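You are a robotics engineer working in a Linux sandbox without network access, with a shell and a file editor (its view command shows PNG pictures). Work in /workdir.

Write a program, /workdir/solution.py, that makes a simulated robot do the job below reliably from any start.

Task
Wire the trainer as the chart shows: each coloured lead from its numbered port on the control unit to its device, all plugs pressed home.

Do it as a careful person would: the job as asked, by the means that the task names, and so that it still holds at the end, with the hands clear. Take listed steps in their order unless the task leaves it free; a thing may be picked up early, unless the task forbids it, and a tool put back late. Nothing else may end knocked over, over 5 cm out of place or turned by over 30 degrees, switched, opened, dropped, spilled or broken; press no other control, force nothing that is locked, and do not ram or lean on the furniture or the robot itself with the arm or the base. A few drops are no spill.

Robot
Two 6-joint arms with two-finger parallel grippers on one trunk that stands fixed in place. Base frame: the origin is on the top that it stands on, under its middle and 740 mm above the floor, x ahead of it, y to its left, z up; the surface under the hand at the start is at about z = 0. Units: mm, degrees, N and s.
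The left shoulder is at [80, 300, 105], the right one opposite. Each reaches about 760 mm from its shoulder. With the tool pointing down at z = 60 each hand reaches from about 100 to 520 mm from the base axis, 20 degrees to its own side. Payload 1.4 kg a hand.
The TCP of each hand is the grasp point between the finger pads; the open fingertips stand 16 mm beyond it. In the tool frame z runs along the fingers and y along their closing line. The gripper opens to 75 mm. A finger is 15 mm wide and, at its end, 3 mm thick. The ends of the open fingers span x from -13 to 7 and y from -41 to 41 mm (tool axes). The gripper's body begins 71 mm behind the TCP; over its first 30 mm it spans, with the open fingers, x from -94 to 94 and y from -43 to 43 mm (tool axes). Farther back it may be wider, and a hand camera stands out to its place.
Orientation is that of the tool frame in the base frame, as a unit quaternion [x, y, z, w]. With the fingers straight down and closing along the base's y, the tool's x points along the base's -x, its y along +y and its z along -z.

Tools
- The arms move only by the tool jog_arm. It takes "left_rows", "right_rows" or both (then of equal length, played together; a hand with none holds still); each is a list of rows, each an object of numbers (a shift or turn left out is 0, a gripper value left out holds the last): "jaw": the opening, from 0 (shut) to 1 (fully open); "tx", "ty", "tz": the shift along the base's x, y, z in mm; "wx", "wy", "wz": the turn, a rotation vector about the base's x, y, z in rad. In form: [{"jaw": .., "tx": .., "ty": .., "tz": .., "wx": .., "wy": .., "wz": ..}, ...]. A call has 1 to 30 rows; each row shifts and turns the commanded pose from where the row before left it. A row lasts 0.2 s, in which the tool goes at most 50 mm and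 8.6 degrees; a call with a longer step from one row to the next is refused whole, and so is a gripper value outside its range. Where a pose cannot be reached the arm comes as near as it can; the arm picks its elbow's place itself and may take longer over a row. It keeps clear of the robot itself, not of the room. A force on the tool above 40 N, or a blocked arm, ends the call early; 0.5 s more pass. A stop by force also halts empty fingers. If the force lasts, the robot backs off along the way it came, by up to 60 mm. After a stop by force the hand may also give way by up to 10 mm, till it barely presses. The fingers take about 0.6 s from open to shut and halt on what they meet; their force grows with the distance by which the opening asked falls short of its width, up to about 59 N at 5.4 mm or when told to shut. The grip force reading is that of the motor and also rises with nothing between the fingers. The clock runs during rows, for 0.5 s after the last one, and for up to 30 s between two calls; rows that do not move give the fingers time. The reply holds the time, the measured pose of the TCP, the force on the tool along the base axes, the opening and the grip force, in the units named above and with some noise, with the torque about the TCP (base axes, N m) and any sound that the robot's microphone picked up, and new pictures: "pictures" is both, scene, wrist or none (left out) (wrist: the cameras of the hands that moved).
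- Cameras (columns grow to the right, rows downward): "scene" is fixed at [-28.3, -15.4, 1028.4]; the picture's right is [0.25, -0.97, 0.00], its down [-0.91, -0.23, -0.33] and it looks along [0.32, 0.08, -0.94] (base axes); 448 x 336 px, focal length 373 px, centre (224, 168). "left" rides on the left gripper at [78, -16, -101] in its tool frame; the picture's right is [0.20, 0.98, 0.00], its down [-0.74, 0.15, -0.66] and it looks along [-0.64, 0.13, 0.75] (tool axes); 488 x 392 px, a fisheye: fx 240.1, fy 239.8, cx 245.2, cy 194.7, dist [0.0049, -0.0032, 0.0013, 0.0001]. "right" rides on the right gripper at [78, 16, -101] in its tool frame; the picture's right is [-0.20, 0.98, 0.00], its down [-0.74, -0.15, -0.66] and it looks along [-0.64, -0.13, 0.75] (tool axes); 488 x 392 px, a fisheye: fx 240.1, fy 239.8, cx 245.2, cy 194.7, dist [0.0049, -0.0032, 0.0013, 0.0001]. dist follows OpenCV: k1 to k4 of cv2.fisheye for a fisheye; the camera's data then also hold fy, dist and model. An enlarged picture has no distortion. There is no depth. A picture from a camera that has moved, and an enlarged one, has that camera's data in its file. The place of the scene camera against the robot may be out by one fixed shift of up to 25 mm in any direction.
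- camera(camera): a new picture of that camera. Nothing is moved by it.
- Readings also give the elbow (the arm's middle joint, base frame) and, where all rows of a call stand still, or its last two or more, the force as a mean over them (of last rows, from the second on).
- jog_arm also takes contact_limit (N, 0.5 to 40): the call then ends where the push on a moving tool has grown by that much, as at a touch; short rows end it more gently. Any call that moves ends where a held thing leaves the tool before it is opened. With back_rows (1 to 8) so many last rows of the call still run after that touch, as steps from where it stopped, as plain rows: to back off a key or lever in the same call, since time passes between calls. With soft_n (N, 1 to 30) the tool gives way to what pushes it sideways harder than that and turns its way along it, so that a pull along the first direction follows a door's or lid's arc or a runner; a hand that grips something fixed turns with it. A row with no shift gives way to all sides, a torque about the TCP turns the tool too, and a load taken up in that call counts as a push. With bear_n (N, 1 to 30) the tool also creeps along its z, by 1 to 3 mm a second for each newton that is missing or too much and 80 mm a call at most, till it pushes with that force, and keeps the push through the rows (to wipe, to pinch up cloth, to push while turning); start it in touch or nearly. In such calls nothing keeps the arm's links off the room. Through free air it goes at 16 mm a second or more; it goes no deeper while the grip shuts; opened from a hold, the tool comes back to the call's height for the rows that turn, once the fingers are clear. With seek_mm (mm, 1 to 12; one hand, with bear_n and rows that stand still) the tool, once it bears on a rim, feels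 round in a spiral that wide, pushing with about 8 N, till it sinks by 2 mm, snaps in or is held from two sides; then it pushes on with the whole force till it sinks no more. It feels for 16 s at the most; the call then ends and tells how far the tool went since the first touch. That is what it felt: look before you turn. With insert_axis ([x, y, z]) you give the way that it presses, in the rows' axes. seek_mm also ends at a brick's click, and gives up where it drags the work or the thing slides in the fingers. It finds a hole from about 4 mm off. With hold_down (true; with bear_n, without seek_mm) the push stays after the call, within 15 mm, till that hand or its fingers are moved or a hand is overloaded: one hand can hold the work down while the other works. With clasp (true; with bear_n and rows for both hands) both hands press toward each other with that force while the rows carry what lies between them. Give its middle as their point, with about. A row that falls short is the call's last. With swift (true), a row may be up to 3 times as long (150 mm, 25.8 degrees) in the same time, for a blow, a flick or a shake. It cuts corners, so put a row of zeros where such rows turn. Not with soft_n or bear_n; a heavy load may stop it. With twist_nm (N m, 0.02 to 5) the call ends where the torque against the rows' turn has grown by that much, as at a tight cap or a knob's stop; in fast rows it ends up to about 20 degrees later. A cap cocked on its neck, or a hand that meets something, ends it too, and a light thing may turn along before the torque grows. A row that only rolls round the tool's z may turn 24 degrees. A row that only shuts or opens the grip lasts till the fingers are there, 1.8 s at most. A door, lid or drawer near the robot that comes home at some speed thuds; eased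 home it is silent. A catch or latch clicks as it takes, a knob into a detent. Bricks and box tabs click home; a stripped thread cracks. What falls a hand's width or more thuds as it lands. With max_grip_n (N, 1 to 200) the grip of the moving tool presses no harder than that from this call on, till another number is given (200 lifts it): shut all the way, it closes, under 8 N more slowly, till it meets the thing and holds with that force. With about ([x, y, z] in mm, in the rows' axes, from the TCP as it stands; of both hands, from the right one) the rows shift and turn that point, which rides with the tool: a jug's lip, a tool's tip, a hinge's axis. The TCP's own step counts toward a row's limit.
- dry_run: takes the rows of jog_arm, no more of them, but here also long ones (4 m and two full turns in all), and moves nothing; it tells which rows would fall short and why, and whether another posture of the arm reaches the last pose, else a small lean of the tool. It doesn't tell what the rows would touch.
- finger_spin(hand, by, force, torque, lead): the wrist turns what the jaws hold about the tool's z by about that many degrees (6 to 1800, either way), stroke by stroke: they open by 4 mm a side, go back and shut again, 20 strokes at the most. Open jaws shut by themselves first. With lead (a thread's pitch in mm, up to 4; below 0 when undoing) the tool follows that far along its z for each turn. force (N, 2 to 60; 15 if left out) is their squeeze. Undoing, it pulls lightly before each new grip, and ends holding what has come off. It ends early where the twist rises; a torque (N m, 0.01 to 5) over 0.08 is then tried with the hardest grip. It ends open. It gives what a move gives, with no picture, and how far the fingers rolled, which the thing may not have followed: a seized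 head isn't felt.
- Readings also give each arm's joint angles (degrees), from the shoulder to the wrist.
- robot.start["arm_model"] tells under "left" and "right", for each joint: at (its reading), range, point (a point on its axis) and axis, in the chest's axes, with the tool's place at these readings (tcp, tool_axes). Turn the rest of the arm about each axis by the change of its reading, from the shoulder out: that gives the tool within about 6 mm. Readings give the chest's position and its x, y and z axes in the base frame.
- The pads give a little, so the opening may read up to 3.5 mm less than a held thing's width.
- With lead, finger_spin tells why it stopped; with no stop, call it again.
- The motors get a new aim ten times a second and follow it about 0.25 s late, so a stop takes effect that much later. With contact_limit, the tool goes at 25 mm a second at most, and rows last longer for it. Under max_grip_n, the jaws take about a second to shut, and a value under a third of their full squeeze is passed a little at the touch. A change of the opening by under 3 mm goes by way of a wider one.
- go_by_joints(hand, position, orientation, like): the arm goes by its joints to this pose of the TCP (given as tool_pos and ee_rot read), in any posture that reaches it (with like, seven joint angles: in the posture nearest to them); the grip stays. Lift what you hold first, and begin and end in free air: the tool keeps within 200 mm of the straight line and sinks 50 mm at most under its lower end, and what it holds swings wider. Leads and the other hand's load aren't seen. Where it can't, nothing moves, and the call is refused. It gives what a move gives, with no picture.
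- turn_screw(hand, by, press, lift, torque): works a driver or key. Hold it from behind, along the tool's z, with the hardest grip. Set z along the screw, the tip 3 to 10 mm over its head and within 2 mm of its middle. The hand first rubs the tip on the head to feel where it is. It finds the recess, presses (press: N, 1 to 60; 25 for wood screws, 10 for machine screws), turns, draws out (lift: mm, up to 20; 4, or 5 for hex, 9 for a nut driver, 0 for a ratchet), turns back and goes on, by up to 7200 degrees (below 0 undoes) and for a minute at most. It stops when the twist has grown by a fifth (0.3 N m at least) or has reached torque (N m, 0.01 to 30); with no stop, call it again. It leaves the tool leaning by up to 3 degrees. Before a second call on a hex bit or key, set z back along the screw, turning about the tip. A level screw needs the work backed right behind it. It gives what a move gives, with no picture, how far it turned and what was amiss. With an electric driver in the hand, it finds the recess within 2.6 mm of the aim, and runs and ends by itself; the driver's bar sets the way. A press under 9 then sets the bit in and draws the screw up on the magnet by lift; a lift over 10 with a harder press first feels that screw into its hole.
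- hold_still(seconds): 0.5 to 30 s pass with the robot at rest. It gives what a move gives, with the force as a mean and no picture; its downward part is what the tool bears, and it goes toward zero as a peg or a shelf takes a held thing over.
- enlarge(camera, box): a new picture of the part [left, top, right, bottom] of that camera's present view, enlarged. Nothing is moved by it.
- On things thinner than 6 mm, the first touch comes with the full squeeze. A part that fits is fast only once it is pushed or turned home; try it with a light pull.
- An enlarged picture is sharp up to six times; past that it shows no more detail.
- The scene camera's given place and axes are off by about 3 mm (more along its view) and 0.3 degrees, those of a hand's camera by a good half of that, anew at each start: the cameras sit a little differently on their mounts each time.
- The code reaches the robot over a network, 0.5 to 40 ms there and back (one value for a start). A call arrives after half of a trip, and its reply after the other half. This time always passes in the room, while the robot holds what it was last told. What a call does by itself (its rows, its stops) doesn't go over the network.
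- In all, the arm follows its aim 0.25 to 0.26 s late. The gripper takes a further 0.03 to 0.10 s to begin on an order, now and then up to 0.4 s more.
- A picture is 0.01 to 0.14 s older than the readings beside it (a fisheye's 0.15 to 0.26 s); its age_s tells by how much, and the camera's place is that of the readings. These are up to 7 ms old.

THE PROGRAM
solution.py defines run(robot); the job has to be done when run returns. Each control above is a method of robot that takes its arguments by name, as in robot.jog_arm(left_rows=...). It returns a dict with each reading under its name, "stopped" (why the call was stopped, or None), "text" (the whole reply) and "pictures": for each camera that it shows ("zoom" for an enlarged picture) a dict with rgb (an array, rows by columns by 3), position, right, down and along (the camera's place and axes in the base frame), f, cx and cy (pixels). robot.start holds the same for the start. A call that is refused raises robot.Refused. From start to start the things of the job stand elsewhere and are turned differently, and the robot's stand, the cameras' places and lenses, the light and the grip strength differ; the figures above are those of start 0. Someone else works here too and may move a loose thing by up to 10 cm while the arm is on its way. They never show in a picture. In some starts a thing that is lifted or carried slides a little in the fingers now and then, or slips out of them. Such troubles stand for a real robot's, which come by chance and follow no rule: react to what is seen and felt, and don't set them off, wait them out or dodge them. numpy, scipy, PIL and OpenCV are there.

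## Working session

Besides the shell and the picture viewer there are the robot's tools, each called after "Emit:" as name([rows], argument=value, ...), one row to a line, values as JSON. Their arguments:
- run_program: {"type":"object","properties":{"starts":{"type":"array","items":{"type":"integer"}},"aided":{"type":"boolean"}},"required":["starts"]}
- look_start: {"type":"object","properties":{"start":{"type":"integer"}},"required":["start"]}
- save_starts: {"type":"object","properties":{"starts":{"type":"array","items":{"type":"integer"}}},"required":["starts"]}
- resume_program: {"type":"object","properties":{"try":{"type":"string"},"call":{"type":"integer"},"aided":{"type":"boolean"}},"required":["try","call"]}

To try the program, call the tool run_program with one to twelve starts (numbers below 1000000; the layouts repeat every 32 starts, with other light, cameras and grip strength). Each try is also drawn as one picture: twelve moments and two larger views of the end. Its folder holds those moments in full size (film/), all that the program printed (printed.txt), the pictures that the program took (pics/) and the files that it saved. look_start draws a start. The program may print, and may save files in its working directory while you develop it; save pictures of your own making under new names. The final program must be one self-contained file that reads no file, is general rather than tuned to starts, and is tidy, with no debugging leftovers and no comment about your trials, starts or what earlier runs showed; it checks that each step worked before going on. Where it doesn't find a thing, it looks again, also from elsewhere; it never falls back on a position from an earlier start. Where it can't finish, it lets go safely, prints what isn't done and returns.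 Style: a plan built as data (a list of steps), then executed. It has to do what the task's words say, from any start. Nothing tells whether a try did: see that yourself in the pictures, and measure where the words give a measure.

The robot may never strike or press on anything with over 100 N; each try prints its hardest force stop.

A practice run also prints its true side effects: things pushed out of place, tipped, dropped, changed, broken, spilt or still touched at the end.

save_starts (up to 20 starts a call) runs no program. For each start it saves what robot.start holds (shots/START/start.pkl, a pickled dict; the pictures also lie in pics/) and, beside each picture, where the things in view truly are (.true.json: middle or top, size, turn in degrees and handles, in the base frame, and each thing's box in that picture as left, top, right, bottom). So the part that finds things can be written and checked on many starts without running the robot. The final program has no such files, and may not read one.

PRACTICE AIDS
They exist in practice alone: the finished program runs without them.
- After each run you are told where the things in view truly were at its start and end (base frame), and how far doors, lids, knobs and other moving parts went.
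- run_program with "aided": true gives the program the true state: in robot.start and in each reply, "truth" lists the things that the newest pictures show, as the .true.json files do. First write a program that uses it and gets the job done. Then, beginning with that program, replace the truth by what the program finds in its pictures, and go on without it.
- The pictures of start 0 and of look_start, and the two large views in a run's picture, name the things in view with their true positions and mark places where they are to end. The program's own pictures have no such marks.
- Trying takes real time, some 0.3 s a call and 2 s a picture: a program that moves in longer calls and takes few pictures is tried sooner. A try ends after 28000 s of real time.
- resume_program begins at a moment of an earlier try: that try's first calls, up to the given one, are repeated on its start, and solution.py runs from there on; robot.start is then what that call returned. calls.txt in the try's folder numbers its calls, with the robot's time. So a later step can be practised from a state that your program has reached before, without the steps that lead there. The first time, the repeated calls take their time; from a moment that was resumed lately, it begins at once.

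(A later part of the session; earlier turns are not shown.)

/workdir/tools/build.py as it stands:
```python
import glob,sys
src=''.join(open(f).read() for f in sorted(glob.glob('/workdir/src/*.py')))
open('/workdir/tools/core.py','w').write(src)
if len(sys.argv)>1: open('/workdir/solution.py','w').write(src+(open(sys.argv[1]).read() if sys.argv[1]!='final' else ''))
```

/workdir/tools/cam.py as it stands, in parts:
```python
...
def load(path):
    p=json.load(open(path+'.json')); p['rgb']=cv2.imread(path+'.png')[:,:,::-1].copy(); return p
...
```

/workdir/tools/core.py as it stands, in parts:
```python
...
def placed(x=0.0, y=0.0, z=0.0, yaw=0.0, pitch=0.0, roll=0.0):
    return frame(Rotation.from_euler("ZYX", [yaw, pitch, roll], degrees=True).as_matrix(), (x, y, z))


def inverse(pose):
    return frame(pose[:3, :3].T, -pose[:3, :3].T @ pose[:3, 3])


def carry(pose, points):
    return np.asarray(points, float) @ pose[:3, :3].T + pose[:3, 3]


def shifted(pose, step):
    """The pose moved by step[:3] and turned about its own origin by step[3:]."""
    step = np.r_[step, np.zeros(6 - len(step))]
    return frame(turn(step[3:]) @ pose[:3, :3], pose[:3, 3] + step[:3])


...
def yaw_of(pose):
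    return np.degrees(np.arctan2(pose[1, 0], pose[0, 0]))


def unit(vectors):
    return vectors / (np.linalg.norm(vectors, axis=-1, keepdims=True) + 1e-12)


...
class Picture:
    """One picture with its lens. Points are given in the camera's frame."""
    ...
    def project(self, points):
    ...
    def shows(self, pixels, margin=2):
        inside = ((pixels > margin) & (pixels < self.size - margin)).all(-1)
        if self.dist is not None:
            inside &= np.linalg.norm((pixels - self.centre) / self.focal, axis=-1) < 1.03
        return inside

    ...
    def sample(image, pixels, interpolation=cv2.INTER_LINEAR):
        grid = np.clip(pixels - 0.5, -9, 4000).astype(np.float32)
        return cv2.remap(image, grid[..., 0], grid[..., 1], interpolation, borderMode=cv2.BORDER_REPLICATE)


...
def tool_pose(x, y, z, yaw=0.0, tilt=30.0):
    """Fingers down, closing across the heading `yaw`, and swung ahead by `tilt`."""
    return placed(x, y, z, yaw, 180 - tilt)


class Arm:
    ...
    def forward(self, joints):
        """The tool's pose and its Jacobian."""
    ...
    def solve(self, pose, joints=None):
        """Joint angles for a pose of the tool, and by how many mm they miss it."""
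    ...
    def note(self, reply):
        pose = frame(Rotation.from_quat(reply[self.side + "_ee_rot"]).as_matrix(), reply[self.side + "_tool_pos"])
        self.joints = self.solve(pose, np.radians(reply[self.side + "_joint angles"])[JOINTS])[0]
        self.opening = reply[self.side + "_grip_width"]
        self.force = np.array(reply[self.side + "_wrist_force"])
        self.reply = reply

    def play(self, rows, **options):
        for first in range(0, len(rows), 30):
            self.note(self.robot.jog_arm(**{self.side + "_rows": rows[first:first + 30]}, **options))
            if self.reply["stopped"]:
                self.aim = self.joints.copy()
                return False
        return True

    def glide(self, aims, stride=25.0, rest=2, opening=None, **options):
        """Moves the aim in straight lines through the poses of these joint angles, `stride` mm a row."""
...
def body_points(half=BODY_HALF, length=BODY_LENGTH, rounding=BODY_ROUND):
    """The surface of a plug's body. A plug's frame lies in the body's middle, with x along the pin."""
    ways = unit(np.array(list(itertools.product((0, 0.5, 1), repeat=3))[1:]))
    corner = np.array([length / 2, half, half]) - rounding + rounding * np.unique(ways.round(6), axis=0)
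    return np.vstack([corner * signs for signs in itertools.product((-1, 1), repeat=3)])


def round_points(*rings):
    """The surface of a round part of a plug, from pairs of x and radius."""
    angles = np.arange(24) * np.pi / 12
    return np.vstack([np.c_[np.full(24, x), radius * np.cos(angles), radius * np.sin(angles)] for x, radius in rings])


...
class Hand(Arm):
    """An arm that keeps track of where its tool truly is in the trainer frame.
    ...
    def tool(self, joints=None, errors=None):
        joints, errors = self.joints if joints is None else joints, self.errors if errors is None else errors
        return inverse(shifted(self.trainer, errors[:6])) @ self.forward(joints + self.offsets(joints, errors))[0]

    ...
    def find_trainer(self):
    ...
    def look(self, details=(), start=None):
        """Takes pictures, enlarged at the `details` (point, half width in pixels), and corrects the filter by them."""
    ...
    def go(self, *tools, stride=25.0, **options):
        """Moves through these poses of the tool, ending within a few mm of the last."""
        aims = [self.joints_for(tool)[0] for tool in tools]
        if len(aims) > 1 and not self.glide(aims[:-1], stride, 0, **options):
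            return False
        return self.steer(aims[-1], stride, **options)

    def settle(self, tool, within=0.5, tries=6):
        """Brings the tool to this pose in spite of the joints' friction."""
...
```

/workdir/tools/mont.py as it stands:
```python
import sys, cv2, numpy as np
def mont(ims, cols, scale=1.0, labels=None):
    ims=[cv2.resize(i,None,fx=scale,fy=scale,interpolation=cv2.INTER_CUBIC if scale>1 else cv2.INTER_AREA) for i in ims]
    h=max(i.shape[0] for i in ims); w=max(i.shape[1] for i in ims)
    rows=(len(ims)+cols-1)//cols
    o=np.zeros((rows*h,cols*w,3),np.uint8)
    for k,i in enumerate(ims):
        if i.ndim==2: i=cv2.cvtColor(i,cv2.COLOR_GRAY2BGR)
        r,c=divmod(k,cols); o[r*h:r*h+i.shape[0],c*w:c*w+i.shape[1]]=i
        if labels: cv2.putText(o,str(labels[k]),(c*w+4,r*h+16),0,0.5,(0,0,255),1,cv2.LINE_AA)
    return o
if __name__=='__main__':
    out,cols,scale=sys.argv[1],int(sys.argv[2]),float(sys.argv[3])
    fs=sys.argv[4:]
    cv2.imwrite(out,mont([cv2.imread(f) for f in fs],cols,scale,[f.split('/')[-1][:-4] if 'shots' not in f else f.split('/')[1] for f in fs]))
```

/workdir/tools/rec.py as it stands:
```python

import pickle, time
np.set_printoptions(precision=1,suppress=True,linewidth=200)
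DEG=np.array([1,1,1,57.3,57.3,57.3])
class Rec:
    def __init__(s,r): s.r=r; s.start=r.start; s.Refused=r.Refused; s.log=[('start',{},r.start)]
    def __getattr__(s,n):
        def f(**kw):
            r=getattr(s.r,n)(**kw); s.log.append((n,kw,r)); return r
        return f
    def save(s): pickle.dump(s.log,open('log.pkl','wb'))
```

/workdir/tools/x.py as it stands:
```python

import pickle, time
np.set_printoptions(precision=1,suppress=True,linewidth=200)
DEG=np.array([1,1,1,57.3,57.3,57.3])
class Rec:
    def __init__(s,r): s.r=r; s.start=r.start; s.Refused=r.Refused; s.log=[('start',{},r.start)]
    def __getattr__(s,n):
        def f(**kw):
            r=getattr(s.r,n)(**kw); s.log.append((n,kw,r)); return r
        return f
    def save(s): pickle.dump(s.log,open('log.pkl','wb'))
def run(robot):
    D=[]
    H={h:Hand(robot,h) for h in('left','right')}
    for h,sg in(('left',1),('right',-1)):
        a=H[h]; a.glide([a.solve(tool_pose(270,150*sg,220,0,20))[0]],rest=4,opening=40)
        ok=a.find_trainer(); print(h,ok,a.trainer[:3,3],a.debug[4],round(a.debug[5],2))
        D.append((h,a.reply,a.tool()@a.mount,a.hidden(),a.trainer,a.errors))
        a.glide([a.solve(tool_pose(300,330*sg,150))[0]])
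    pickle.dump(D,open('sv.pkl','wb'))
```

Emit:
run_program(starts=[1,6,9,15,18,27])

```text
start 1: the program ran to its end; ended at 30 s after 12 calls; force stops 0; side effects: none; picture: runs/011_start1/film.png
truly, at the start (base frame, mm): red patch lead middle [211.0, -62.0, 4.0]; red plug middle [306.0, 13.0, 8.0], turned -72.0 degrees; red plug middle [339.0, -56.0, 8.0], turned -69.0 degrees; yellow patch lead middle [231.0, -283.0, 3.0]; yellow plug middle [356.0, -278.0, 8.0], turned -107.0 degrees; yellow plug middle [333.0, -355.0, 8.0], turned -107.0 degrees; blue patch lead middle [224.0, 198.0, 3.0]; blue plug middle [337.0, 250.0, 8.0], turned -84.0 degrees; blue plug middle [345.0, 171.0, 8.0], turned -84.0 degrees; green patch lead middle [285.0, -47.0, 4.0]; green plug middle [410.0, -45.0, 8.0], turned -108.0 degrees; green plug middle [385.0, -121.0, 8.0], turned -109.0 degrees; yellow block middle [405.0, -565.0, 13.0], turned -69.0 degrees; red block middle [305.0, -575.0, 13.0], turned -99.0 degrees; wiring chart middle [634.0, -44.0, 188.0], turned -90.0 degrees; upper arm link middle [392.0, -727.0, 162.0], turned to 0.0 degrees (shut 0.0, open 90.0)
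truly, at the end (base frame, mm): red patch lead middle [211.0, -62.0, 4.0]; red plug middle [306.0, 13.0, 8.0], turned -72.0 degrees; red plug middle [339.0, -56.0, 8.0], turned -69.0 degrees; yellow patch lead middle [231.0, -283.0, 3.0]; yellow plug middle [356.0, -278.0, 8.0], turned -107.0 degrees; yellow plug middle [333.0, -355.0, 8.0], turned -107.0 degrees; blue patch lead middle [224.0, 198.0, 3.0]; blue plug middle [337.0, 250.0, 8.0], turned -84.0 degrees; blue plug middle [345.0, 171.0, 8.0], turned -84.0 degrees; green patch lead middle [285.0, -47.0, 4.0]; green plug middle [410.0, -45.0, 8.0], turned -108.0 degrees; green plug middle [385.0, -121.0, 8.0], turned -109.0 degrees; red block middle [305.0, -575.0, 13.0], turned -99.0 degrees; yellow block middle [405.0, -565.0, 13.0], turned -69.0 degrees; upper arm link middle [392.0, -727.0, 162.0], turned to 0.0 degrees (shut 0.0, open 90.0); arm turret middle [392.0, -727.0, 61.0], turned to -0.0 degrees (shut -30.0, open 90.0)
truly, parts that move: upper arm link turns from 0 (shut) to 90 (open) degrees: 0 at the start, 0 to 0 on the way, 0 at the end; arm turret turns from -30 (shut) to 90 (open) degrees: -0 at the start, -0 to -0 on the way, -0 at the end
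left True [428.3 -62.9   0. ] 468 0.97
right True [451.9 -41.8   0. ] 440 0.9

start 6: the program ran to its end; ended at 28 s after 12 calls; force stops 0; side effects: none; picture: runs/011_start6/film.png
truly, at the start (base frame, mm): red patch lead middle [318.0, 120.0, 3.0]; red plug middle [427.0, 169.0, 8.0], turned -78.0 degrees; red plug middle [443.0, 91.0, 8.0], turned -78.0 degrees; yellow patch lead middle [245.0, -191.0, 3.0]; yellow plug middle [355.0, -132.0, 8.0], turned -80.0 degrees; yellow plug middle [368.0, -210.0, 8.0], turned -80.0 degrees; blue patch lead middle [242.0, 334.0, 3.0]; blue plug middle [349.0, 399.0, 8.0], turned -77.0 degrees; blue plug middle [366.0, 321.0, 8.0], turned -77.0 degrees; green patch lead middle [253.0, 36.0, 3.0]; green plug middle [371.0, 74.0, 8.0], turned -91.0 degrees; green plug middle [370.0, -6.0, 8.0], turned -91.0 degrees; yellow block middle [455.0, -415.0, 13.0], turned -69.0 degrees; red block middle [355.0, -425.0, 13.0], turned -99.0 degrees; upper arm link middle [442.0, -577.0, 162.0], turned to 0.0 degrees (shut 0.0, open 90.0); arm turret middle [442.0, -577.0, 61.0], turned to -0.0 degrees (shut -30.0, open 90.0)
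truly, at the end (base frame, mm): red patch lead middle [318.0, 120.0, 3.0]; red plug middle [427.0, 169.0, 8.0], turned -78.0 degrees; red plug middle [443.0, 91.0, 8.0], turned -78.0 degrees; yellow patch lead middle [245.0, -191.0, 3.0]; yellow plug middle [355.0, -132.0, 8.0], turned -80.0 degrees; yellow plug middle [368.0, -210.0, 8.0], turned -80.0 degrees; blue patch lead middle [242.0, 334.0, 3.0]; blue plug middle [349.0, 399.0, 8.0], turned -77.0 degrees; blue plug middle [366.0, 321.0, 8.0], turned -77.0 degrees; green patch lead middle [253.0, 36.0, 3.0]; green plug middle [371.0, 74.0, 8.0], turned -91.0 degrees; green plug middle [370.0, -6.0, 8.0], turned -91.0 degrees; red block middle [355.0, -425.0, 13.0], turned -99.0 degrees; yellow block middle [455.0, -415.0, 13.0], turned -69.0 degrees; upper arm link middle [442.0, -577.0, 162.0], turned to 0.0 degrees (shut 0.0, open 90.0); arm turret middle [442.0, -577.0, 61.0], turned to -0.0 degrees (shut -30.0, open 90.0)
truly, parts that move: upper arm link turns from 0 (shut) to 90 (open) degrees: 0 at the start, 0 to 0 on the way, 0 at the end; arm turret turns from -30 (shut) to 90 (open) degrees: -0 at the start, -0 to -0 on the way, -0 at the end
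left True [499.4  95.4   0. ] 341 0.72
right True [477.9 106.3   0. ] 463 0.9

start 9: the program ran to its end; ended at 29 s after 12 calls; force stops 0; side effects: none; picture: runs/011_start9/film.png
truly, at the start (base frame, mm): red patch lead middle [249.0, 110.0, 3.0]; red plug middle [361.0, 165.0, 8.0], turned -82.0 degrees; red plug middle [372.0, 85.0, 8.0], turned -82.0 degrees; yellow patch lead middle [152.0, 4.0, 3.0]; yellow plug middle [276.0, -1.0, 8.0], turned -111.0 degrees; yellow plug middle [247.0, -75.0, 8.0], turned -111.0 degrees; blue patch lead middle [209.0, 376.0, 3.0]; blue plug middle [333.0, 363.0, 8.0], turned -115.0 degrees; blue plug middle [300.0, 290.0, 8.0], turned -115.0 degrees; green patch lead middle [270.0, -44.0, 9.0]; green plug middle [383.0, -1.0, 8.0], turned -87.0 degrees; green plug middle [388.0, -80.0, 8.0], turned -86.0 degrees; yellow block middle [405.0, -415.0, 13.0], turned -69.0 degrees; red block middle [305.0, -425.0, 13.0], turned -99.0 degrees; wiring chart middle [628.0, 129.0, 188.0], turned -91.0 degrees; upper arm link middle [392.0, -577.0, 162.0], turned to 0.0 degrees (shut 0.0, open 90.0)
truly, at the end (base frame, mm): red patch lead middle [249.0, 110.0, 3.0]; red plug middle [361.0, 165.0, 8.0], turned -82.0 degrees; red plug middle [372.0, 85.0, 8.0], turned -82.0 degrees; yellow patch lead middle [152.0, 4.0, 3.0]; yellow plug middle [276.0, -1.0, 8.0], turned -111.0 degrees; yellow plug middle [247.0, -75.0, 8.0], turned -111.0 degrees; blue patch lead middle [209.0, 376.0, 3.0]; blue plug middle [333.0, 363.0, 8.0], turned -115.0 degrees; blue plug middle [300.0, 290.0, 8.0], turned -115.0 degrees; green patch lead middle [270.0, -44.0, 9.0]; green plug middle [383.0, -1.0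, 8.0], turned -87.0 degrees; green plug middle [388.0, -80.0, 8.0], turned -86.0 degrees; red block middle [305.0, -425.0, 13.0], turned -99.0 degrees; yellow block middle [405.0, -415.0, 13.0], turned -69.0 degrees; upper arm link middle [392.0, -577.0, 162.0], turned to 0.0 degrees (shut 0.0, open 90.0); arm turret middle [392.0, -577.0, 61.0], turned to -0.0 degrees (shut -30.0, open 90.0)
truly, parts that move: upper arm link turns from 0 (shut) to 90 (open) degrees: 0 at the start, 0 to 0 on the way, 0 at the end; arm turret turns from -30 (shut) to 90 (open) degrees: -0 at the start, -0 to -0 on the way, -0 at the end
left True [448.2 102.1   0. ] 516 0.92
right True [436.2  89.7   0. ] 407 0.81

start 15: the program ran to its end; ended at 30 s after 12 calls; force stops 0; side effects: none; picture: runs/011_start15/film.png
truly, at the start (base frame, mm): red patch lead middle [343.0, 11.0, 3.0]; red plug middle [462.0, 47.0, 8.0], turned -92.0 degrees; red plug middle [460.0, -33.0, 8.0], turned -92.0 degrees; yellow patch lead middle [337.0, -450.0, 3.0]; yellow plug middle [441.0, -382.0, 8.0], turned -76.0 degrees; yellow plug middle [461.0, -459.0, 8.0], turned -76.0 degrees; blue patch lead middle [251.0, 201.0, 3.0]; blue plug middle [375.0, 202.0, 8.0], turned -108.0 degrees; blue plug middle [350.0, 126.0, 8.0], turned -108.0 degrees; green patch lead middle [307.0, -191.0, 3.0]; green plug middle [401.0, -110.0, 8.0], turned -68.0 degrees; green plug middle [432.0, -184.0, 8.0], turned -68.0 degrees; yellow block middle [455.0, -615.0, 13.0], turned -69.0 degrees; red block middle [355.0, -625.0, 13.0], turned -99.0 degrees; wiring chart middle [674.0, -46.0, 188.0], turned -91.0 degrees
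truly, at the end (base frame, mm): red patch lead middle [343.0, 11.0, 3.0]; red plug middle [462.0, 47.0, 8.0], turned -92.0 degrees; red plug middle [460.0, -33.0, 8.0], turned -92.0 degrees; yellow patch lead middle [337.0, -450.0, 3.0]; yellow plug middle [441.0, -382.0, 8.0], turned -76.0 degrees; yellow plug middle [461.0, -459.0, 8.0], turned -76.0 degrees; blue patch lead middle [251.0, 201.0, 3.0]; blue plug middle [375.0, 202.0, 8.0], turned -108.0 degrees; blue plug middle [350.0, 126.0, 8.0], turned -108.0 degrees; green patch lead middle [307.0, -191.0, 3.0]; green plug middle [401.0, -110.0, 8.0], turned -68.0 degrees; green plug middle [432.0, -184.0, 8.0], turned -68.0 degrees; red block middle [355.0, -625.0, 13.0], turned -99.0 degrees; yellow block middle [455.0, -615.0, 13.0], turned -69.0 degrees
left True [ 491.9 -125.6    0. ] 457 0.98
right True [ 491.1 -108.7    0. ] 342 0.67

start 18: the program ran to its end; ended at 30 s after 12 calls; force stops 0; side effects: none; picture: runs/011_start18/film.png
truly, at the start (base frame, mm): red patch lead middle [275.0, -14.0, 3.0]; red plug middle [386.0, 42.0, 8.0], turned -82.0 degrees; red plug middle [398.0, -37.0, 8.0], turned -82.0 degrees; yellow patch lead middle [261.0, -139.0, 3.0]; yellow plug middle [384.0, -120.0, 8.0], turned -101.0 degrees; yellow plug middle [370.0, -199.0, 8.0], turned -100.0 degrees; blue patch lead middle [191.0, 237.0, 3.0]; blue plug middle [309.0, 276.0, 8.0], turned -90.0 degrees; blue plug middle [309.0, 196.0, 8.0], turned -90.0 degrees; green patch lead middle [253.0, -48.0, 4.0]; green plug middle [367.0, -2.0, 8.0], turned -81.0 degrees; green plug middle [375.0, -79.0, 8.0], turned -94.0 degrees; yellow block middle [455.0, -465.0, 13.0], turned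 -69.0 degrees; red block middle [355.0, -475.0, 13.0], turned -99.0 degrees; upper arm link middle [442.0, -627.0, 162.0], turned to 0.0 degrees (shut 0.0, open 90.0); arm turret middle [442.0, -627.0, 61.0], turned to -0.0 degrees (shut -30.0, open 90.0)
truly, at the end (base frame, mm): red patch lead middle [275.0, -14.0, 3.0]; red plug middle [386.0, 42.0, 8.0], turned -82.0 degrees; red plug middle [398.0, -37.0, 8.0], turned -82.0 degrees; yellow patch lead middle [261.0, -139.0, 3.0]; yellow plug middle [384.0, -120.0, 8.0], turned -101.0 degrees; yellow plug middle [370.0, -199.0, 8.0], turned -100.0 degrees; blue patch lead middle [191.0, 237.0, 3.0]; blue plug middle [309.0, 276.0, 8.0], turned -90.0 degrees; blue plug middle [309.0, 196.0, 8.0], turned -90.0 degrees; green patch lead middle [253.0, -48.0, 4.0]; green plug middle [367.0, -2.0, 8.0], turned -81.0 degrees; green plug middle [375.0, -79.0, 8.0], turned -94.0 degrees; red block middle [355.0, -475.0, 13.0], turned -99.0 degrees; yellow block middle [455.0, -465.0, 13.0], turned -69.0 degrees; upper arm link middle [442.0, -627.0, 162.0], turned to 0.0 degrees (shut 0.0, open 90.0); arm turret middle [442.0, -627.0, 61.0], turned to -0.0 degrees (shut -30.0, open 90.0)
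truly, parts that move: upper arm link turns from 0 (shut) to 90 (open) degrees: 0 at the start, 0 to 0 on the way, 0 at the end; arm turret turns from -30 (shut) to 90 (open) degrees: -0 at the start, -0 to -0 on the way, -0 at the end
left True [495.4  37.7   0. ] 430 0.89
right True [502.8  37.6   0. ] 332 0.7

start 27: the program ran to its end; ended at 30 s after 12 calls; force stops 0; side effects: none; picture: runs/011_start27/film.png
truly, at the start (base frame, mm): red patch lead middle [198.0, 74.0, 3.0]; red plug middle [318.0, 106.0, 8.0], turned -94.0 degrees; red plug middle [313.0, 26.0, 8.0], turned -94.0 degrees; yellow patch lead middle [177.0, -269.0, 3.0]; yellow plug middle [253.0, -170.0, 8.0], turned -56.0 degrees; yellow plug middle [297.0, -236.0, 8.0], turned -56.0 degrees; blue patch lead middle [226.0, 239.0, 3.0]; blue plug middle [345.0, 275.0, 8.0], turned -92.0 degrees; blue plug middle [343.0, 195.0, 8.0], turned -92.0 degrees; green patch lead middle [283.0, 38.0, 4.0]; green plug middle [402.0, 78.0, 8.0], turned -90.0 degrees; green plug middle [401.0, -2.0, 8.0], turned -90.0 degrees; yellow block middle [405.0, -515.0, 13.0], turned -69.0 degrees; red block middle [305.0, -525.0, 13.0], turned -99.0 degrees; wiring chart middle [632.0, -5.0, 188.0], turned -90.0 degrees; upper arm link middle [392.0, -677.0, 162.0], turned to 0.0 degrees (shut 0.0, open 90.0)
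truly, at the end (base frame, mm): red patch lead middle [198.0, 74.0, 3.0]; red plug middle [318.0, 106.0, 8.0], turned -94.0 degrees; red plug middle [313.0, 26.0, 8.0], turned -94.0 degrees; yellow patch lead middle [177.0, -269.0, 3.0]; yellow plug middle [253.0, -170.0, 8.0], turned -56.0 degrees; yellow plug middle [297.0, -236.0, 8.0], turned -56.0 degrees; blue patch lead middle [226.0, 239.0, 3.0]; blue plug middle [345.0, 275.0, 8.0], turned -92.0 degrees; blue plug middle [343.0, 195.0, 8.0], turned -92.0 degrees; green patch lead middle [283.0, 38.0, 4.0]; green plug middle [402.0, 78.0, 8.0], turned -90.0 degrees; green plug middle [401.0, -2.0, 8.0], turned -90.0 degrees; red block middle [305.0, -525.0, 13.0], turned -99.0 degrees; yellow block middle [405.0, -515.0, 13.0], turned -69.0 degrees; upper arm link middle [392.0, -677.0, 162.0], turned to 0.0 degrees (shut 0.0, open 90.0); arm turret middle [392.0, -677.0, 61.0], turned to -0.0 degrees (shut -30.0, open 90.0)
truly, parts that move: upper arm link turns from 0 (shut) to 90 (open) degrees: 0 at the start, 0 to 0 on the way, 0 at the end; arm turret turns from -30 (shut) to 90 (open) degrees: -0 at the start, -0 to -0 on the way, -0 at the end
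left True [404.4  10.1   0. ] 489 0.88
right True [442.6  -6.3   0. ] 549 0.98
```

```bash
cd /workdir; cat > src/d_plug.py <<'E'


# ---------------------------------------------------------------- plugs

HUES = {"red": 2.0, "yellow": 47.0, "green": 135.0, "blue": 218.0}
BODY_HALF, BODY_LENGTH, BODY_ROUND = 7.5, 30.0, 3.0
PIN_LENGTH, BOOT_LENGTH = 10.0, 11.0


def body_points():
    """The surface of a plug's body. A plug's frame lies in the body's middle, with x along the pin."""
    ways = np.unique(unit(np.array(list(itertools.product((0, 0.5, 1), repeat=3))[1:])).round(6), axis=0)
    corner = np.array([BODY_LENGTH / 2, BODY_HALF, BODY_HALF]) + BODY_ROUND * (ways - 1)
    return np.vstack([corner * signs for signs in itertools.product((-1, 1), repeat=3)])


def round_points(*rings):
    """The surface of a round part of a plug, from pairs of x and radius."""
    angles = np.arange(24) * np.pi / 12
    return np.vstack([np.c_[np.full(24, x), radius * np.cos(angles), radius * np.sin(angles)] for x, radius in rings])


BODY = body_points()
BOOT = round_points((-BODY_LENGTH / 2, 4.3), (-BODY_LENGTH / 2 - BOOT_LENGTH, 2.9))


def likeness(picture, colour):
    """How much of a lead's colour each pixel has, whatever its shade: from 0 to 1."""
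    hue, _, value = cv2.split(cv2.cvtColor(picture.rgb, cv2.COLOR_RGB2HSV))
    chroma = value - picture.rgb.min(2)
    off = abs((hue - HUES[colour] + 180) % 360 - 180)
    share = np.clip((chroma / (value + 25) - 0.08) / 0.27, 0, 1) * np.clip((30 - off) / 12, 0, 1)
    return cv2.GaussianBlur(share, (0, 0), 0.6)


def cover(shape, points):
    """A mask of the points' convex hull."""
    mask = np.zeros(shape, np.float32)
    cv2.fillConvexPoly(mask, cv2.convexHull(np.clip(16 * points, -2e5, 2e5).astype(np.int32)), 1, shift=4)
    return mask


def outline(pose, surface, spacing=1.0):
    """Points of a convex part's outline as a camera sees it in `pose`, with inward normals and tangents."""
    seen = carry(pose, surface)
    order = cv2.convexHull((1000 * seen[:, :2] / seen[:, 2:]).astype(np.float32), returnPoints=False)[:, 0]
    corners = surface[np.r_[order, order[0]]]
    sight = unit(corners - inverse(pose)[:3, 3])
    run = np.r_[0, np.cumsum(np.linalg.norm(np.cross(np.diff(corners, axis=0), sight[1:]), axis=1) + 1e-6)]
    stops = np.arange(0, run[-1], spacing)
    side = np.searchsorted(run, stops, "right") - 1
    tangents = np.diff(corners, axis=0)[side]
    points = corners[side] + tangents * ((stops - run[side]) / np.diff(run)[side])[:, None]
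    normals = unit(np.cross(tangents, sight[side]))
    normals *= np.sign(((surface.mean(0) - points) * normals).sum(1))[:, None]
    return points, normals, np.cross(sight[side], normals)


def lying_plugs(picture, camera, colour, hidden):
    """The plugs of one colour that lie on the table, each as its rating (about 1 if clearly seen) and pose."""
    x, y = np.meshgrid(np.arange(-460.0, 40), np.arange(-680.0, 680))
    pixels = picture.project(carry(inverse(camera), np.stack([x, y, 0 * x + BODY_HALF], -1)))
    valid = (picture.shows(pixels) * (1 - hidden) * (x < 4)).astype(np.float32)
    tint = picture.sample(likeness(picture, colour), pixels) * valid
    value = picture.sample(picture.rgb.max(2), pixels)
    dark = np.clip(2.2 - 3.2 * value / np.median(value[valid > 0]), 0, 1) * valid * (1 - tint)
    left, found, window = tint.copy(), [], (80, 80)
    for _ in range(5):
        _, thickest, _, (column, row) = cv2.minMaxLoc(cv2.GaussianBlur(left, (0, 0), 5)[50:-50, 50:-50])
        if thickest < 0.5:
            break
        near = np.s_[row:row + 100, column:column + 100]
        middle = np.array([x[0, column + 50], y[row + 50, 0]])

        def shadow(pose, surface):
            rays = carry(pose, surface) - camera[:3, 3]
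            return cover(window, camera[:2, 3] + rays[:, :2] * (BODY_HALF - camera[2, 3]) / rays[:, 2:] - middle + 40)
        rated = []
        for yaw in range(-180, 180, 10):
            pose = placed(*middle, BODY_HALF, yaw)
            body, boot = shadow(pose, BODY), shadow(pose, BOOT)
            if (camera[:2, 3] - middle) @ pose[:2, 0] > 0:
                boot *= 1 - body
            body *= 1 - boot
            rim = cv2.dilate(body, np.ones((7, 7))) - body
            score = cv2.matchTemplate(left[near], body / body.sum() - 0.7 * rim / rim.sum(), cv2.TM_CCORR)
            score += 0.3 * cv2.matchTemplate(dark[near], boot / (boot.sum() + 8), cv2.TM_CCORR)
            _, best, _, at = cv2.minMaxLoc(score)
            rated.append((best, at, shifted(pose, np.subtract(at, 10)), body))
        best, at, pose, body = max(rated, key=lambda entry: entry[0])
        left[near][at[1]:at[1] + 80, at[0]:at[0] + 80] *= 1 - cv2.dilate(body, np.ones((5, 5)))
        left[row + 46:row + 55, column + 46:column + 55] = 0
        found.append((best, pose))
    return found
E
cat > tools/t_det.py <<'E'
import sys,pickle,glob,json,time
sys.path.insert(0,'/workdir/tools')
from core import *
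from mont import mont
ims=[]
for s in (1,6,9,15,18,27):
    for h,rep,cam,hid,tr,er in pickle.load(open(f'/workdir/runs/011_start{s}/sv.pkl','rb')):
        p=Picture(rep['pictures'][h]); im=cv2.resize(np.clip(p.rgb[...,::-1],0,255).astype(np.uint8),None,fx=2,fy=2,interpolation=cv2.INTER_CUBIC)
        o=[];t=time.time()
        for c in HUES:
            for r,T in lying_plugs(p,cam,c,0):
                o.append(f"{c[0]}{r:.2f}({T[0,3]:.0f},{T[1,3]:.0f},{yaw_of(T):.0f})")
                px=p.project(carry(inverse(cam)@T,np.vstack([outline(inverse(cam)@T,BODY)[0]])))
                cv2.polylines(im,[(px*2*16).astype(np.int32)],True,(255,255,255),1,cv2.LINE_AA,4)
                a=p.project(carry(inverse(cam)@T,[[15,0,0],[35,0,0]]))*2; cv2.line(im,tuple(a[0].astype(int)),tuple(a[1].astype(int)),(255,0,255),1)
        print(s,h[0],' '.join(o),round(time.time()-t,1)); ims.append(im[::-1,::-1].copy())
cv2.imwrite('/workdir/view/det.png',mont(ims[:4],2,0.9))
E
python3 tools/build.py; python3 tools/t_det.py
```

```text
1 l r0.91(-106,-1,20) r0.97(-139,68,20) r0.27(-163,-21,-10) g0.89(-61,-65,-20) g0.85(-35,10,-20) b0.91(-108,305,10) b0.88(-100,226,10) 1.7
1 r r0.60(-132,-544,-170) r0.64(-142,-510,-10) r0.92(-139,68,20) r0.89(-106,-1,20) y0.65(-26,-534,-160) y0.67(-44,-499,20) y0.83(-112,-300,-20) y0.82(-88,-224,-20) y0.51(-91,-614,140) g0.95(-33,9,160) g0.92(-61,-66,-20) b0.84(-99,226,10) 1.8
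6 l r0.76(-50,-5,-170) r0.75(-67,74,-170) y0.75(-126,-305,10) y0.78(-140,-226,10) y0.36(-181,-231,-170) g0.85(-125,-102,-10) g0.86(-124,-22,-10) b0.81(-146,304,10) b0.85(-129,226,10) 1.8
6 r r0.57(-125,-534,90) r0.77(-68,74,10) r0.76(-52,-4,10) r0.62(-147,-520,90) r0.38(-110,66,-170) y0.60(-24,-528,-150) y0.67(-46,-502,-140) y0.87(-127,-306,10) y0.86(-140,-227,10) y0.52(-97,-614,150) g0.93(-124,-21,0) g0.90(-126,-101,0) 2.1
9 l r0.87(-74,-10,10) r0.86(-84,70,10) y0.83(-194,-171,150) y0.77(-168,-97,-30) g0.90(-58,-175,0) g0.89(-62,-96,0) b0.92(-112,268,-20) b0.94(-145,195,-30) 1.1
9 r r0.59(-132,-539,-180) r0.80(-84,70,10) r0.82(-74,-10,10) r0.64(-142,-511,-10) r0.43(-126,58,-160) y0.62(-25,-528,-150) y0.68(-45,-502,20) y0.94(-168,-96,-20) y0.62(-189,-170,80) y0.52(-99,-614,140) g0.86(-63,-96,0) g0.86(-57,-175,0) 1.4
15 l r0.77(-33,72,-170) r0.73(-32,152,0) g0.91(-64,-78,20) g0.94(-94,-4,20) b0.96(-120,307,-20) b0.95(-145,231,-20) 1.6
15 r r0.58(-130,-546,-180) r0.59(-143,-508,-10) r0.76(-30,152,170) r0.78(-32,72,-180) r0.37(-75,153,-180) y0.62(-24,-535,-160) y0.71(-33,-355,-160) y0.71(-53,-277,-160) y0.62(-46,-498,20) y0.44(-98,-621,140) g0.85(-64,-80,20) g0.89(-94,-5,20) b0.80(-120,308,-20) b0.84(-145,232,-20) b0.35(-184,241,170) 2.5
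18 l r0.85(-97,-82,10) r0.85(-109,-3,10) y0.75(-125,-242,-10) y0.76(-110,-165,-10) y0.42(-152,-153,160) g0.89(-121,-124,-10) g0.91(-128,-47,10) b0.92(-186,231,0) b0.93(-186,151,0) 1.5
18 r r0.58(-130,-539,-170) r0.80(-109,-3,10) r0.61(-144,-510,-10) r0.78(-97,-82,10) y0.60(-24,-530,-150) y0.66(-47,-501,30) y0.79(-110,-165,-20) y0.76(-125,-244,-10) y0.51(-96,-613,140) g0.88(-128,-47,10) g0.90(-121,-124,0) b0.48(-177,144,60) 1.4
27 l r0.87(-132,31,-10) r0.88(-127,111,0) g0.86(-44,3,0) g0.83(-43,82,0) b0.92(-100,280,0) b0.91(-102,201,0) 1.0
27 r r0.59(-133,-543,170) r0.91(-127,111,0) r0.67(-142,-509,-10) r0.92(-132,31,0) r0.42(-168,108,-170) y0.65(-26,-533,-160) y0.72(-45,-499,20) y0.94(-148,-232,30) y0.99(-191,-165,30) y0.51(-100,-615,140) g0.90(-44,82,0) g0.90(-44,3,0) b0.77(-100,200,-180) 1.3
```

View /workdir/view/det.png

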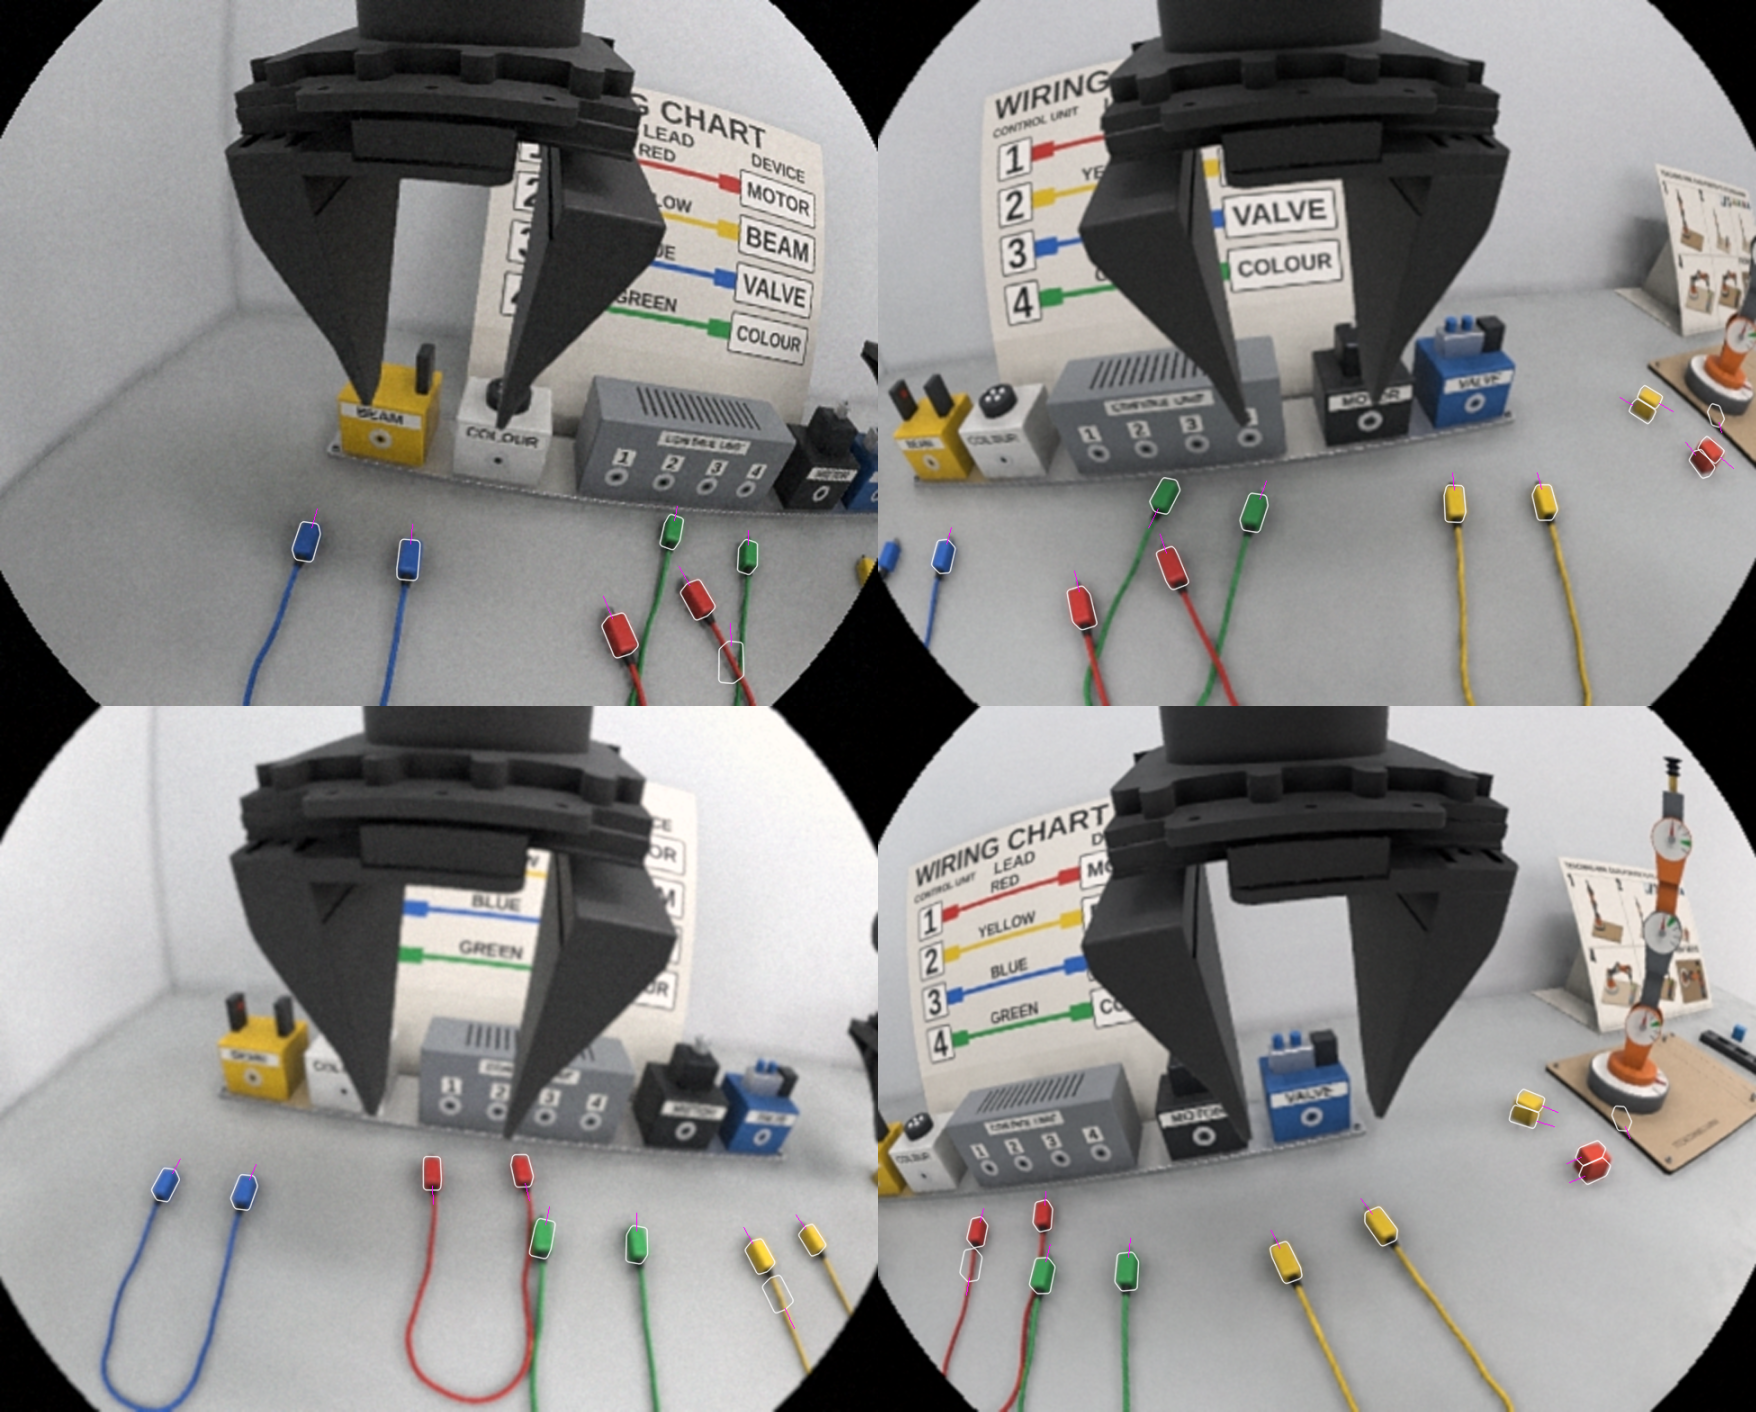

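```bash
cd /workdir; python3 - <<'E'
s=open('src/d_plug.py').read()
s=s.replace('''def lying_plugs(picture, camera, colour, hidden):
    """The plugs of one colour that lie on the table, each as its rating (about 1 if clearly seen) and pose."""
    x, y = np.meshgrid(np.arange(-460.0, 40), np.arange(-680.0, 680))
''','''def lying_plugs(picture, camera, colour, around=(-200, 0), span=(260, 680)):
    """The plugs of one colour that lie on the table, each as its rating (about 1 if clearly seen) and pose."""
    x, y = np.meshgrid(*[middle + np.arange(-half, half) for middle, half in zip(around, span)])
''').replace("(picture.shows(pixels) * (1 - hidden) * (x < 4))","(picture.shows(pixels) * (x < 4))")
open('src/d_plug.py','w').write(s)
E
cat tools/rec.py > tools/x.py; cat >> tools/x.py <<'E'
def tr(rep,c):
    return [(t['centre'],t['yaw'],t['tilt']) for t in rep.get('truth',[]) if t['name']==c+' plug']
def run(robot):
    robot=Rec(robot); D=[]
    a=Hand(robot,'left'); a.glide([a.solve(tool_pose(270,150,220,0,20))[0]],rest=4,opening=40)
    a.find_trainer()
    c='red'
    P=[T for r,T in lying_plugs(a.pictures[0],a.tool()@a.mount,c) if r>.7]
    T=max(P,key=lambda T:T[1,3])
    def refine(T):
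        a.look([(T[:3,3],42)])
        r,T=max(lying_plugs(a.details[0],a.tool()@a.mount,c,T[:2,3],(75,75)),key=lambda e:e[0]); print('plug',round(r,2),T[:3,3],yaw_of(T)); return T
    def snap(n,pt):
        a.look([(pt,42)]); D.append((n,a.details[0],a.pictures[0],a.tool(),a.mount,a.opening)); print(n,a.tool()[:3,3],a.opening,a.debug[4:6],tr(a.reply,c))
    T=refine(T)
    G=lambda T,z:T@tool_pose(-7.5,0,z-7.5)
    a.go(G(T,55),opening=34); T=refine(T); D.append(('hover',a.details[0],a.pictures[0],a.tool(),a.mount,a.opening))
    a.go(G(T,30)); a.go(G(T,19.5),stride=8); a.settle(G(T,19.5),1.0,3); snap('down',T[:3,3])
    a.play([{'jaw':0.0},{'tx':0.0}]); snap('shut',T[:3,3]); print(a.reply['text'])
    held=inverse(a.tool())@T; held=placed(held[0,3],0,held[2,3],0,-150); print(held)
    a.go(G(T,70),stride=12); snap('up',(a.tool()@held)[:3,3])
    S=lambda gap:placed(-25-gap,69,34)@inverse(held)
    a.go(S(25),stride=15); snap('pre',(a.tool()@held)[:3,3])
    a.go(S(4),stride=8); a.settle(S(4),.7,4); snap('near',(a.tool()@held)[:3,3])
    print((a.tool()@held)[:3])
    pickle.dump((D,a.errors,a.aim),open('g.pkl','wb'))
    ax=(a.forward(a.joints)[0]@held)[:3,0]
    a.note(robot.jog_arm(left_rows=[{'tx':0.0}]*5,bear_n=15,seek_mm=5,insert_axis=ax.tolist())); print(a.reply['text'])
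    print((a.tool()@held)[:3]); snap('in',(a.tool()@held)[:3,3])
    a.play([{'jaw':0.4},{'tx':0.0}]); snap('open',(a.tool()@held)[:3,3])
    pickle.dump((D,a.errors,a.aim),open('g.pkl','wb'))
E
python3 tools/build.py tools/x.py
```

```text
(no output)
```

Emit:
run_program(starts=[0], aided=true)

```text
start 0: the program crashed; ended at 41 s after 45 calls; force stops 0; side effects: wt red lead a is still touched; picture: runs/012_start0/film.png
truly, at the start (base frame, mm): red patch lead middle [268.0, 76.0, 5.0]; red plug middle [379.0, 145.0, 8.0], turned -76.0 degrees; red plug middle [385.0, 65.0, 8.0], turned -76.0 degrees; yellow patch lead middle [293.0, -268.0, 3.0]; yellow plug middle [386.0, -184.0, 8.0], turned -67.0 degrees; yellow plug middle [417.0, -258.0, 8.0], turned -66.0 degrees; blue patch lead middle [253.0, 217.0, 3.0]; blue plug middle [365.0, 271.0, 8.0], turned -83.0 degrees; blue plug middle [376.0, 192.0, 8.0], turned -83.0 degrees; green patch lead middle [265.0, -31.0, 4.0]; green plug middle [384.0, -62.0, 8.0], turned -123.0 degrees; green plug middle [343.0, -131.0, 8.0], turned -126.0 degrees; yellow block middle [405.0, -465.0, 13.0], turned -69.0 degrees; red block middle [305.0, -475.0, 13.0], turned -99.0 degrees; upper arm link middle [392.0, -627.0, 162.0], turned to 0.0 degrees (shut 0.0, open 90.0); arm turret middle [392.0, -627.0, 61.0], turned to -0.0 degrees (shut -30.0, open 90.0)
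truly, at the end (base frame, mm): red patch lead middle [287.0, 73.0, 13.0]; red plug middle [416.0, 110.0, 34.0], turned -91.0 degrees; red plug middle [388.0, 66.0, 8.0], turned -72.0 degrees; yellow patch lead middle [293.0, -268.0, 3.0]; yellow plug middle [386.0, -184.0, 8.0], turned -67.0 degrees; yellow plug middle [417.0, -258.0, 8.0], turned -66.0 degrees; blue patch lead middle [253.0, 217.0, 3.0]; blue plug middle [365.0, 271.0, 8.0], turned -83.0 degrees; blue plug middle [376.0, 192.0, 8.0], turned -83.0 degrees; green patch lead middle [267.0, -28.0, 4.0]; green plug middle [384.0, -62.0, 8.0], turned -123.0 degrees; green plug middle [343.0, -131.0, 8.0], turned -126.0 degrees; yellow block middle [405.0, -465.0, 13.0], turned -69.0 degrees; red block middle [305.0, -475.0, 13.0], turned -99.0 degrees; wiring chart middle [635.0, 16.0, 188.0], turned -91.0 degrees; upper arm link middle [392.0, -627.0, 162.0], turned to 0.0 degrees (shut 0.0, open 90.0)
truly, parts that move: upper arm link turns from 0 (shut) to 90 (open) degrees: 0 at the start, 0 to 0 on the way, 0 at the end; arm turret turns from -30 (shut) to 90 (open) degrees: -0 at the start, -0 to -0 on the way, -0 at the end
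plug 1.07 [-66.   99.    7.5] 9.999999999999998
plug 1.0 [-67.   99.    7.5] 9.999999999999998
down [-74.1  98.6  18.2] 34.0 (220, np.float64(0.8058608058608059)) [([379.0, 145.0, 8.0], -76.0, 90), ([385.0, 65.0, 8.0], -76.0, 90)]
shut [-73.6  98.9  18.3] 14.1 (250, np.float64(0.8445945945945946)) [([379.0, 145.0, 8.0], -81.0, 90), ([385.0, 65.0, 8.0], -76.0, 90)]
time_s: 24.7
left_tool_pos: [373.9, 134.8, 26.5]
left_ee_rot: [-0.073, 0.958, 0.002, 0.277]
left_wrist_force: [-0.4, -0.3, -1.2]
left_mean force: [-0.17, -0.2, -0.23]
left_moment: [-0.02, -0.03, 0.01]
left_grip_width: 14.1
left_gripper_force: 58.9
left_joint angles: [32.4, 6.6, 0.0, 123.0, 23.7, 108.8, 36.7]
left_elbow: [103.0, 273.0, 367.1]
right_tool_pos: [397.8, -294.8, 122.6]
right_ee_rot: [0.003, 1.0, 0.005, -0.01]
right_wrist_force: [0.0, 0.3, 0.5]
right_mean force: [-0.04, 0.07, 0.3]
right_moment: [-0.03, -0.02, 0.0]
right_grip_width: 75.1
right_gripper_force: 0.0
right_joint angles: [0.5, 25.8, 0.0, 73.6, 81.7, 89.4, 0.9]
right_elbow: [194.9, -299.0, 343.0]
left joints allow a turn about the tool's z of: [160.0, -80.0]
chest position: [-0.1, -0.0, 105.2]
chest axes: [[1.0, 0.0, 0.0], [0.0, 1.0, 0.0], [0.0, 0.0, 1.0]]
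[[-0.9 -0.  -0.5 -0.3]
 [ 0.   1.  -0.   0. ]
 [ 0.5  0.  -0.9 12.6]
 [ 0.   0.   0.   1. ]]
up [-73.8  99.5  69.1] 14.1 (329, np.float64(0.8225)) [([379.0, 145.0, 59.0], -81.0, 90), ([385.0, 65.0, 8.0], -76.0, 90)]
pre [-58.2  71.8  46.4] 14.1 (300, np.float64(0.9202453987730062)) [([394.0, 116.0, 36.0], -91.0, 90), ([385.0, 65.0, 8.0], -76.0, 90)]
near [-36.   66.3  44.1] 14.1 (276, np.float64(0.8679245283018868)) [([416.0, 110.0, 34.0], -91.0, 90), ([388.0, 66.0, 8.0], -72.0, 90)]
[[  1.    0.   -0.  -29.4]
 [ -0.    1.    0.   66.3]
 [  0.   -0.    1.   33.3]]
Traceback (most recent call last):
  File "solution.py", line 612, in run
    pickle.dump((D,a.errors,a.aim),open('g.pkl','wb'))
    ~~~~~~~~~~~^^^^^^^^^^^^^^^^^^^^^^^^^^^^^^^^^^^^^^^
_pickle.PicklingError: Can't pickle <class '<run_path>.Picture'>: import of module '<run_path>' failed
```

```bash
cd /workdir; sed -i 's/a.details\[0\],a.pictures\[0\],a.tool()/vars(a.details[0]),vars(a.pictures[0]),a.tool()/; s/; print(a.reply\[.text.\])$//; s/a.look(\[(pt,42)\]);/b=a.tool()[:3,3]; a.look([(pt,42)]);/; s/print(n,a.tool()/print(n,b,a.tool()/' tools/x.py; sed -i 's/insert_axis=ax.tolist()))/insert_axis=ax.tolist())); print(a.reply["text"])/' tools/x.py; python3 tools/build.py tools/x.py
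```

```text
(no output)
```

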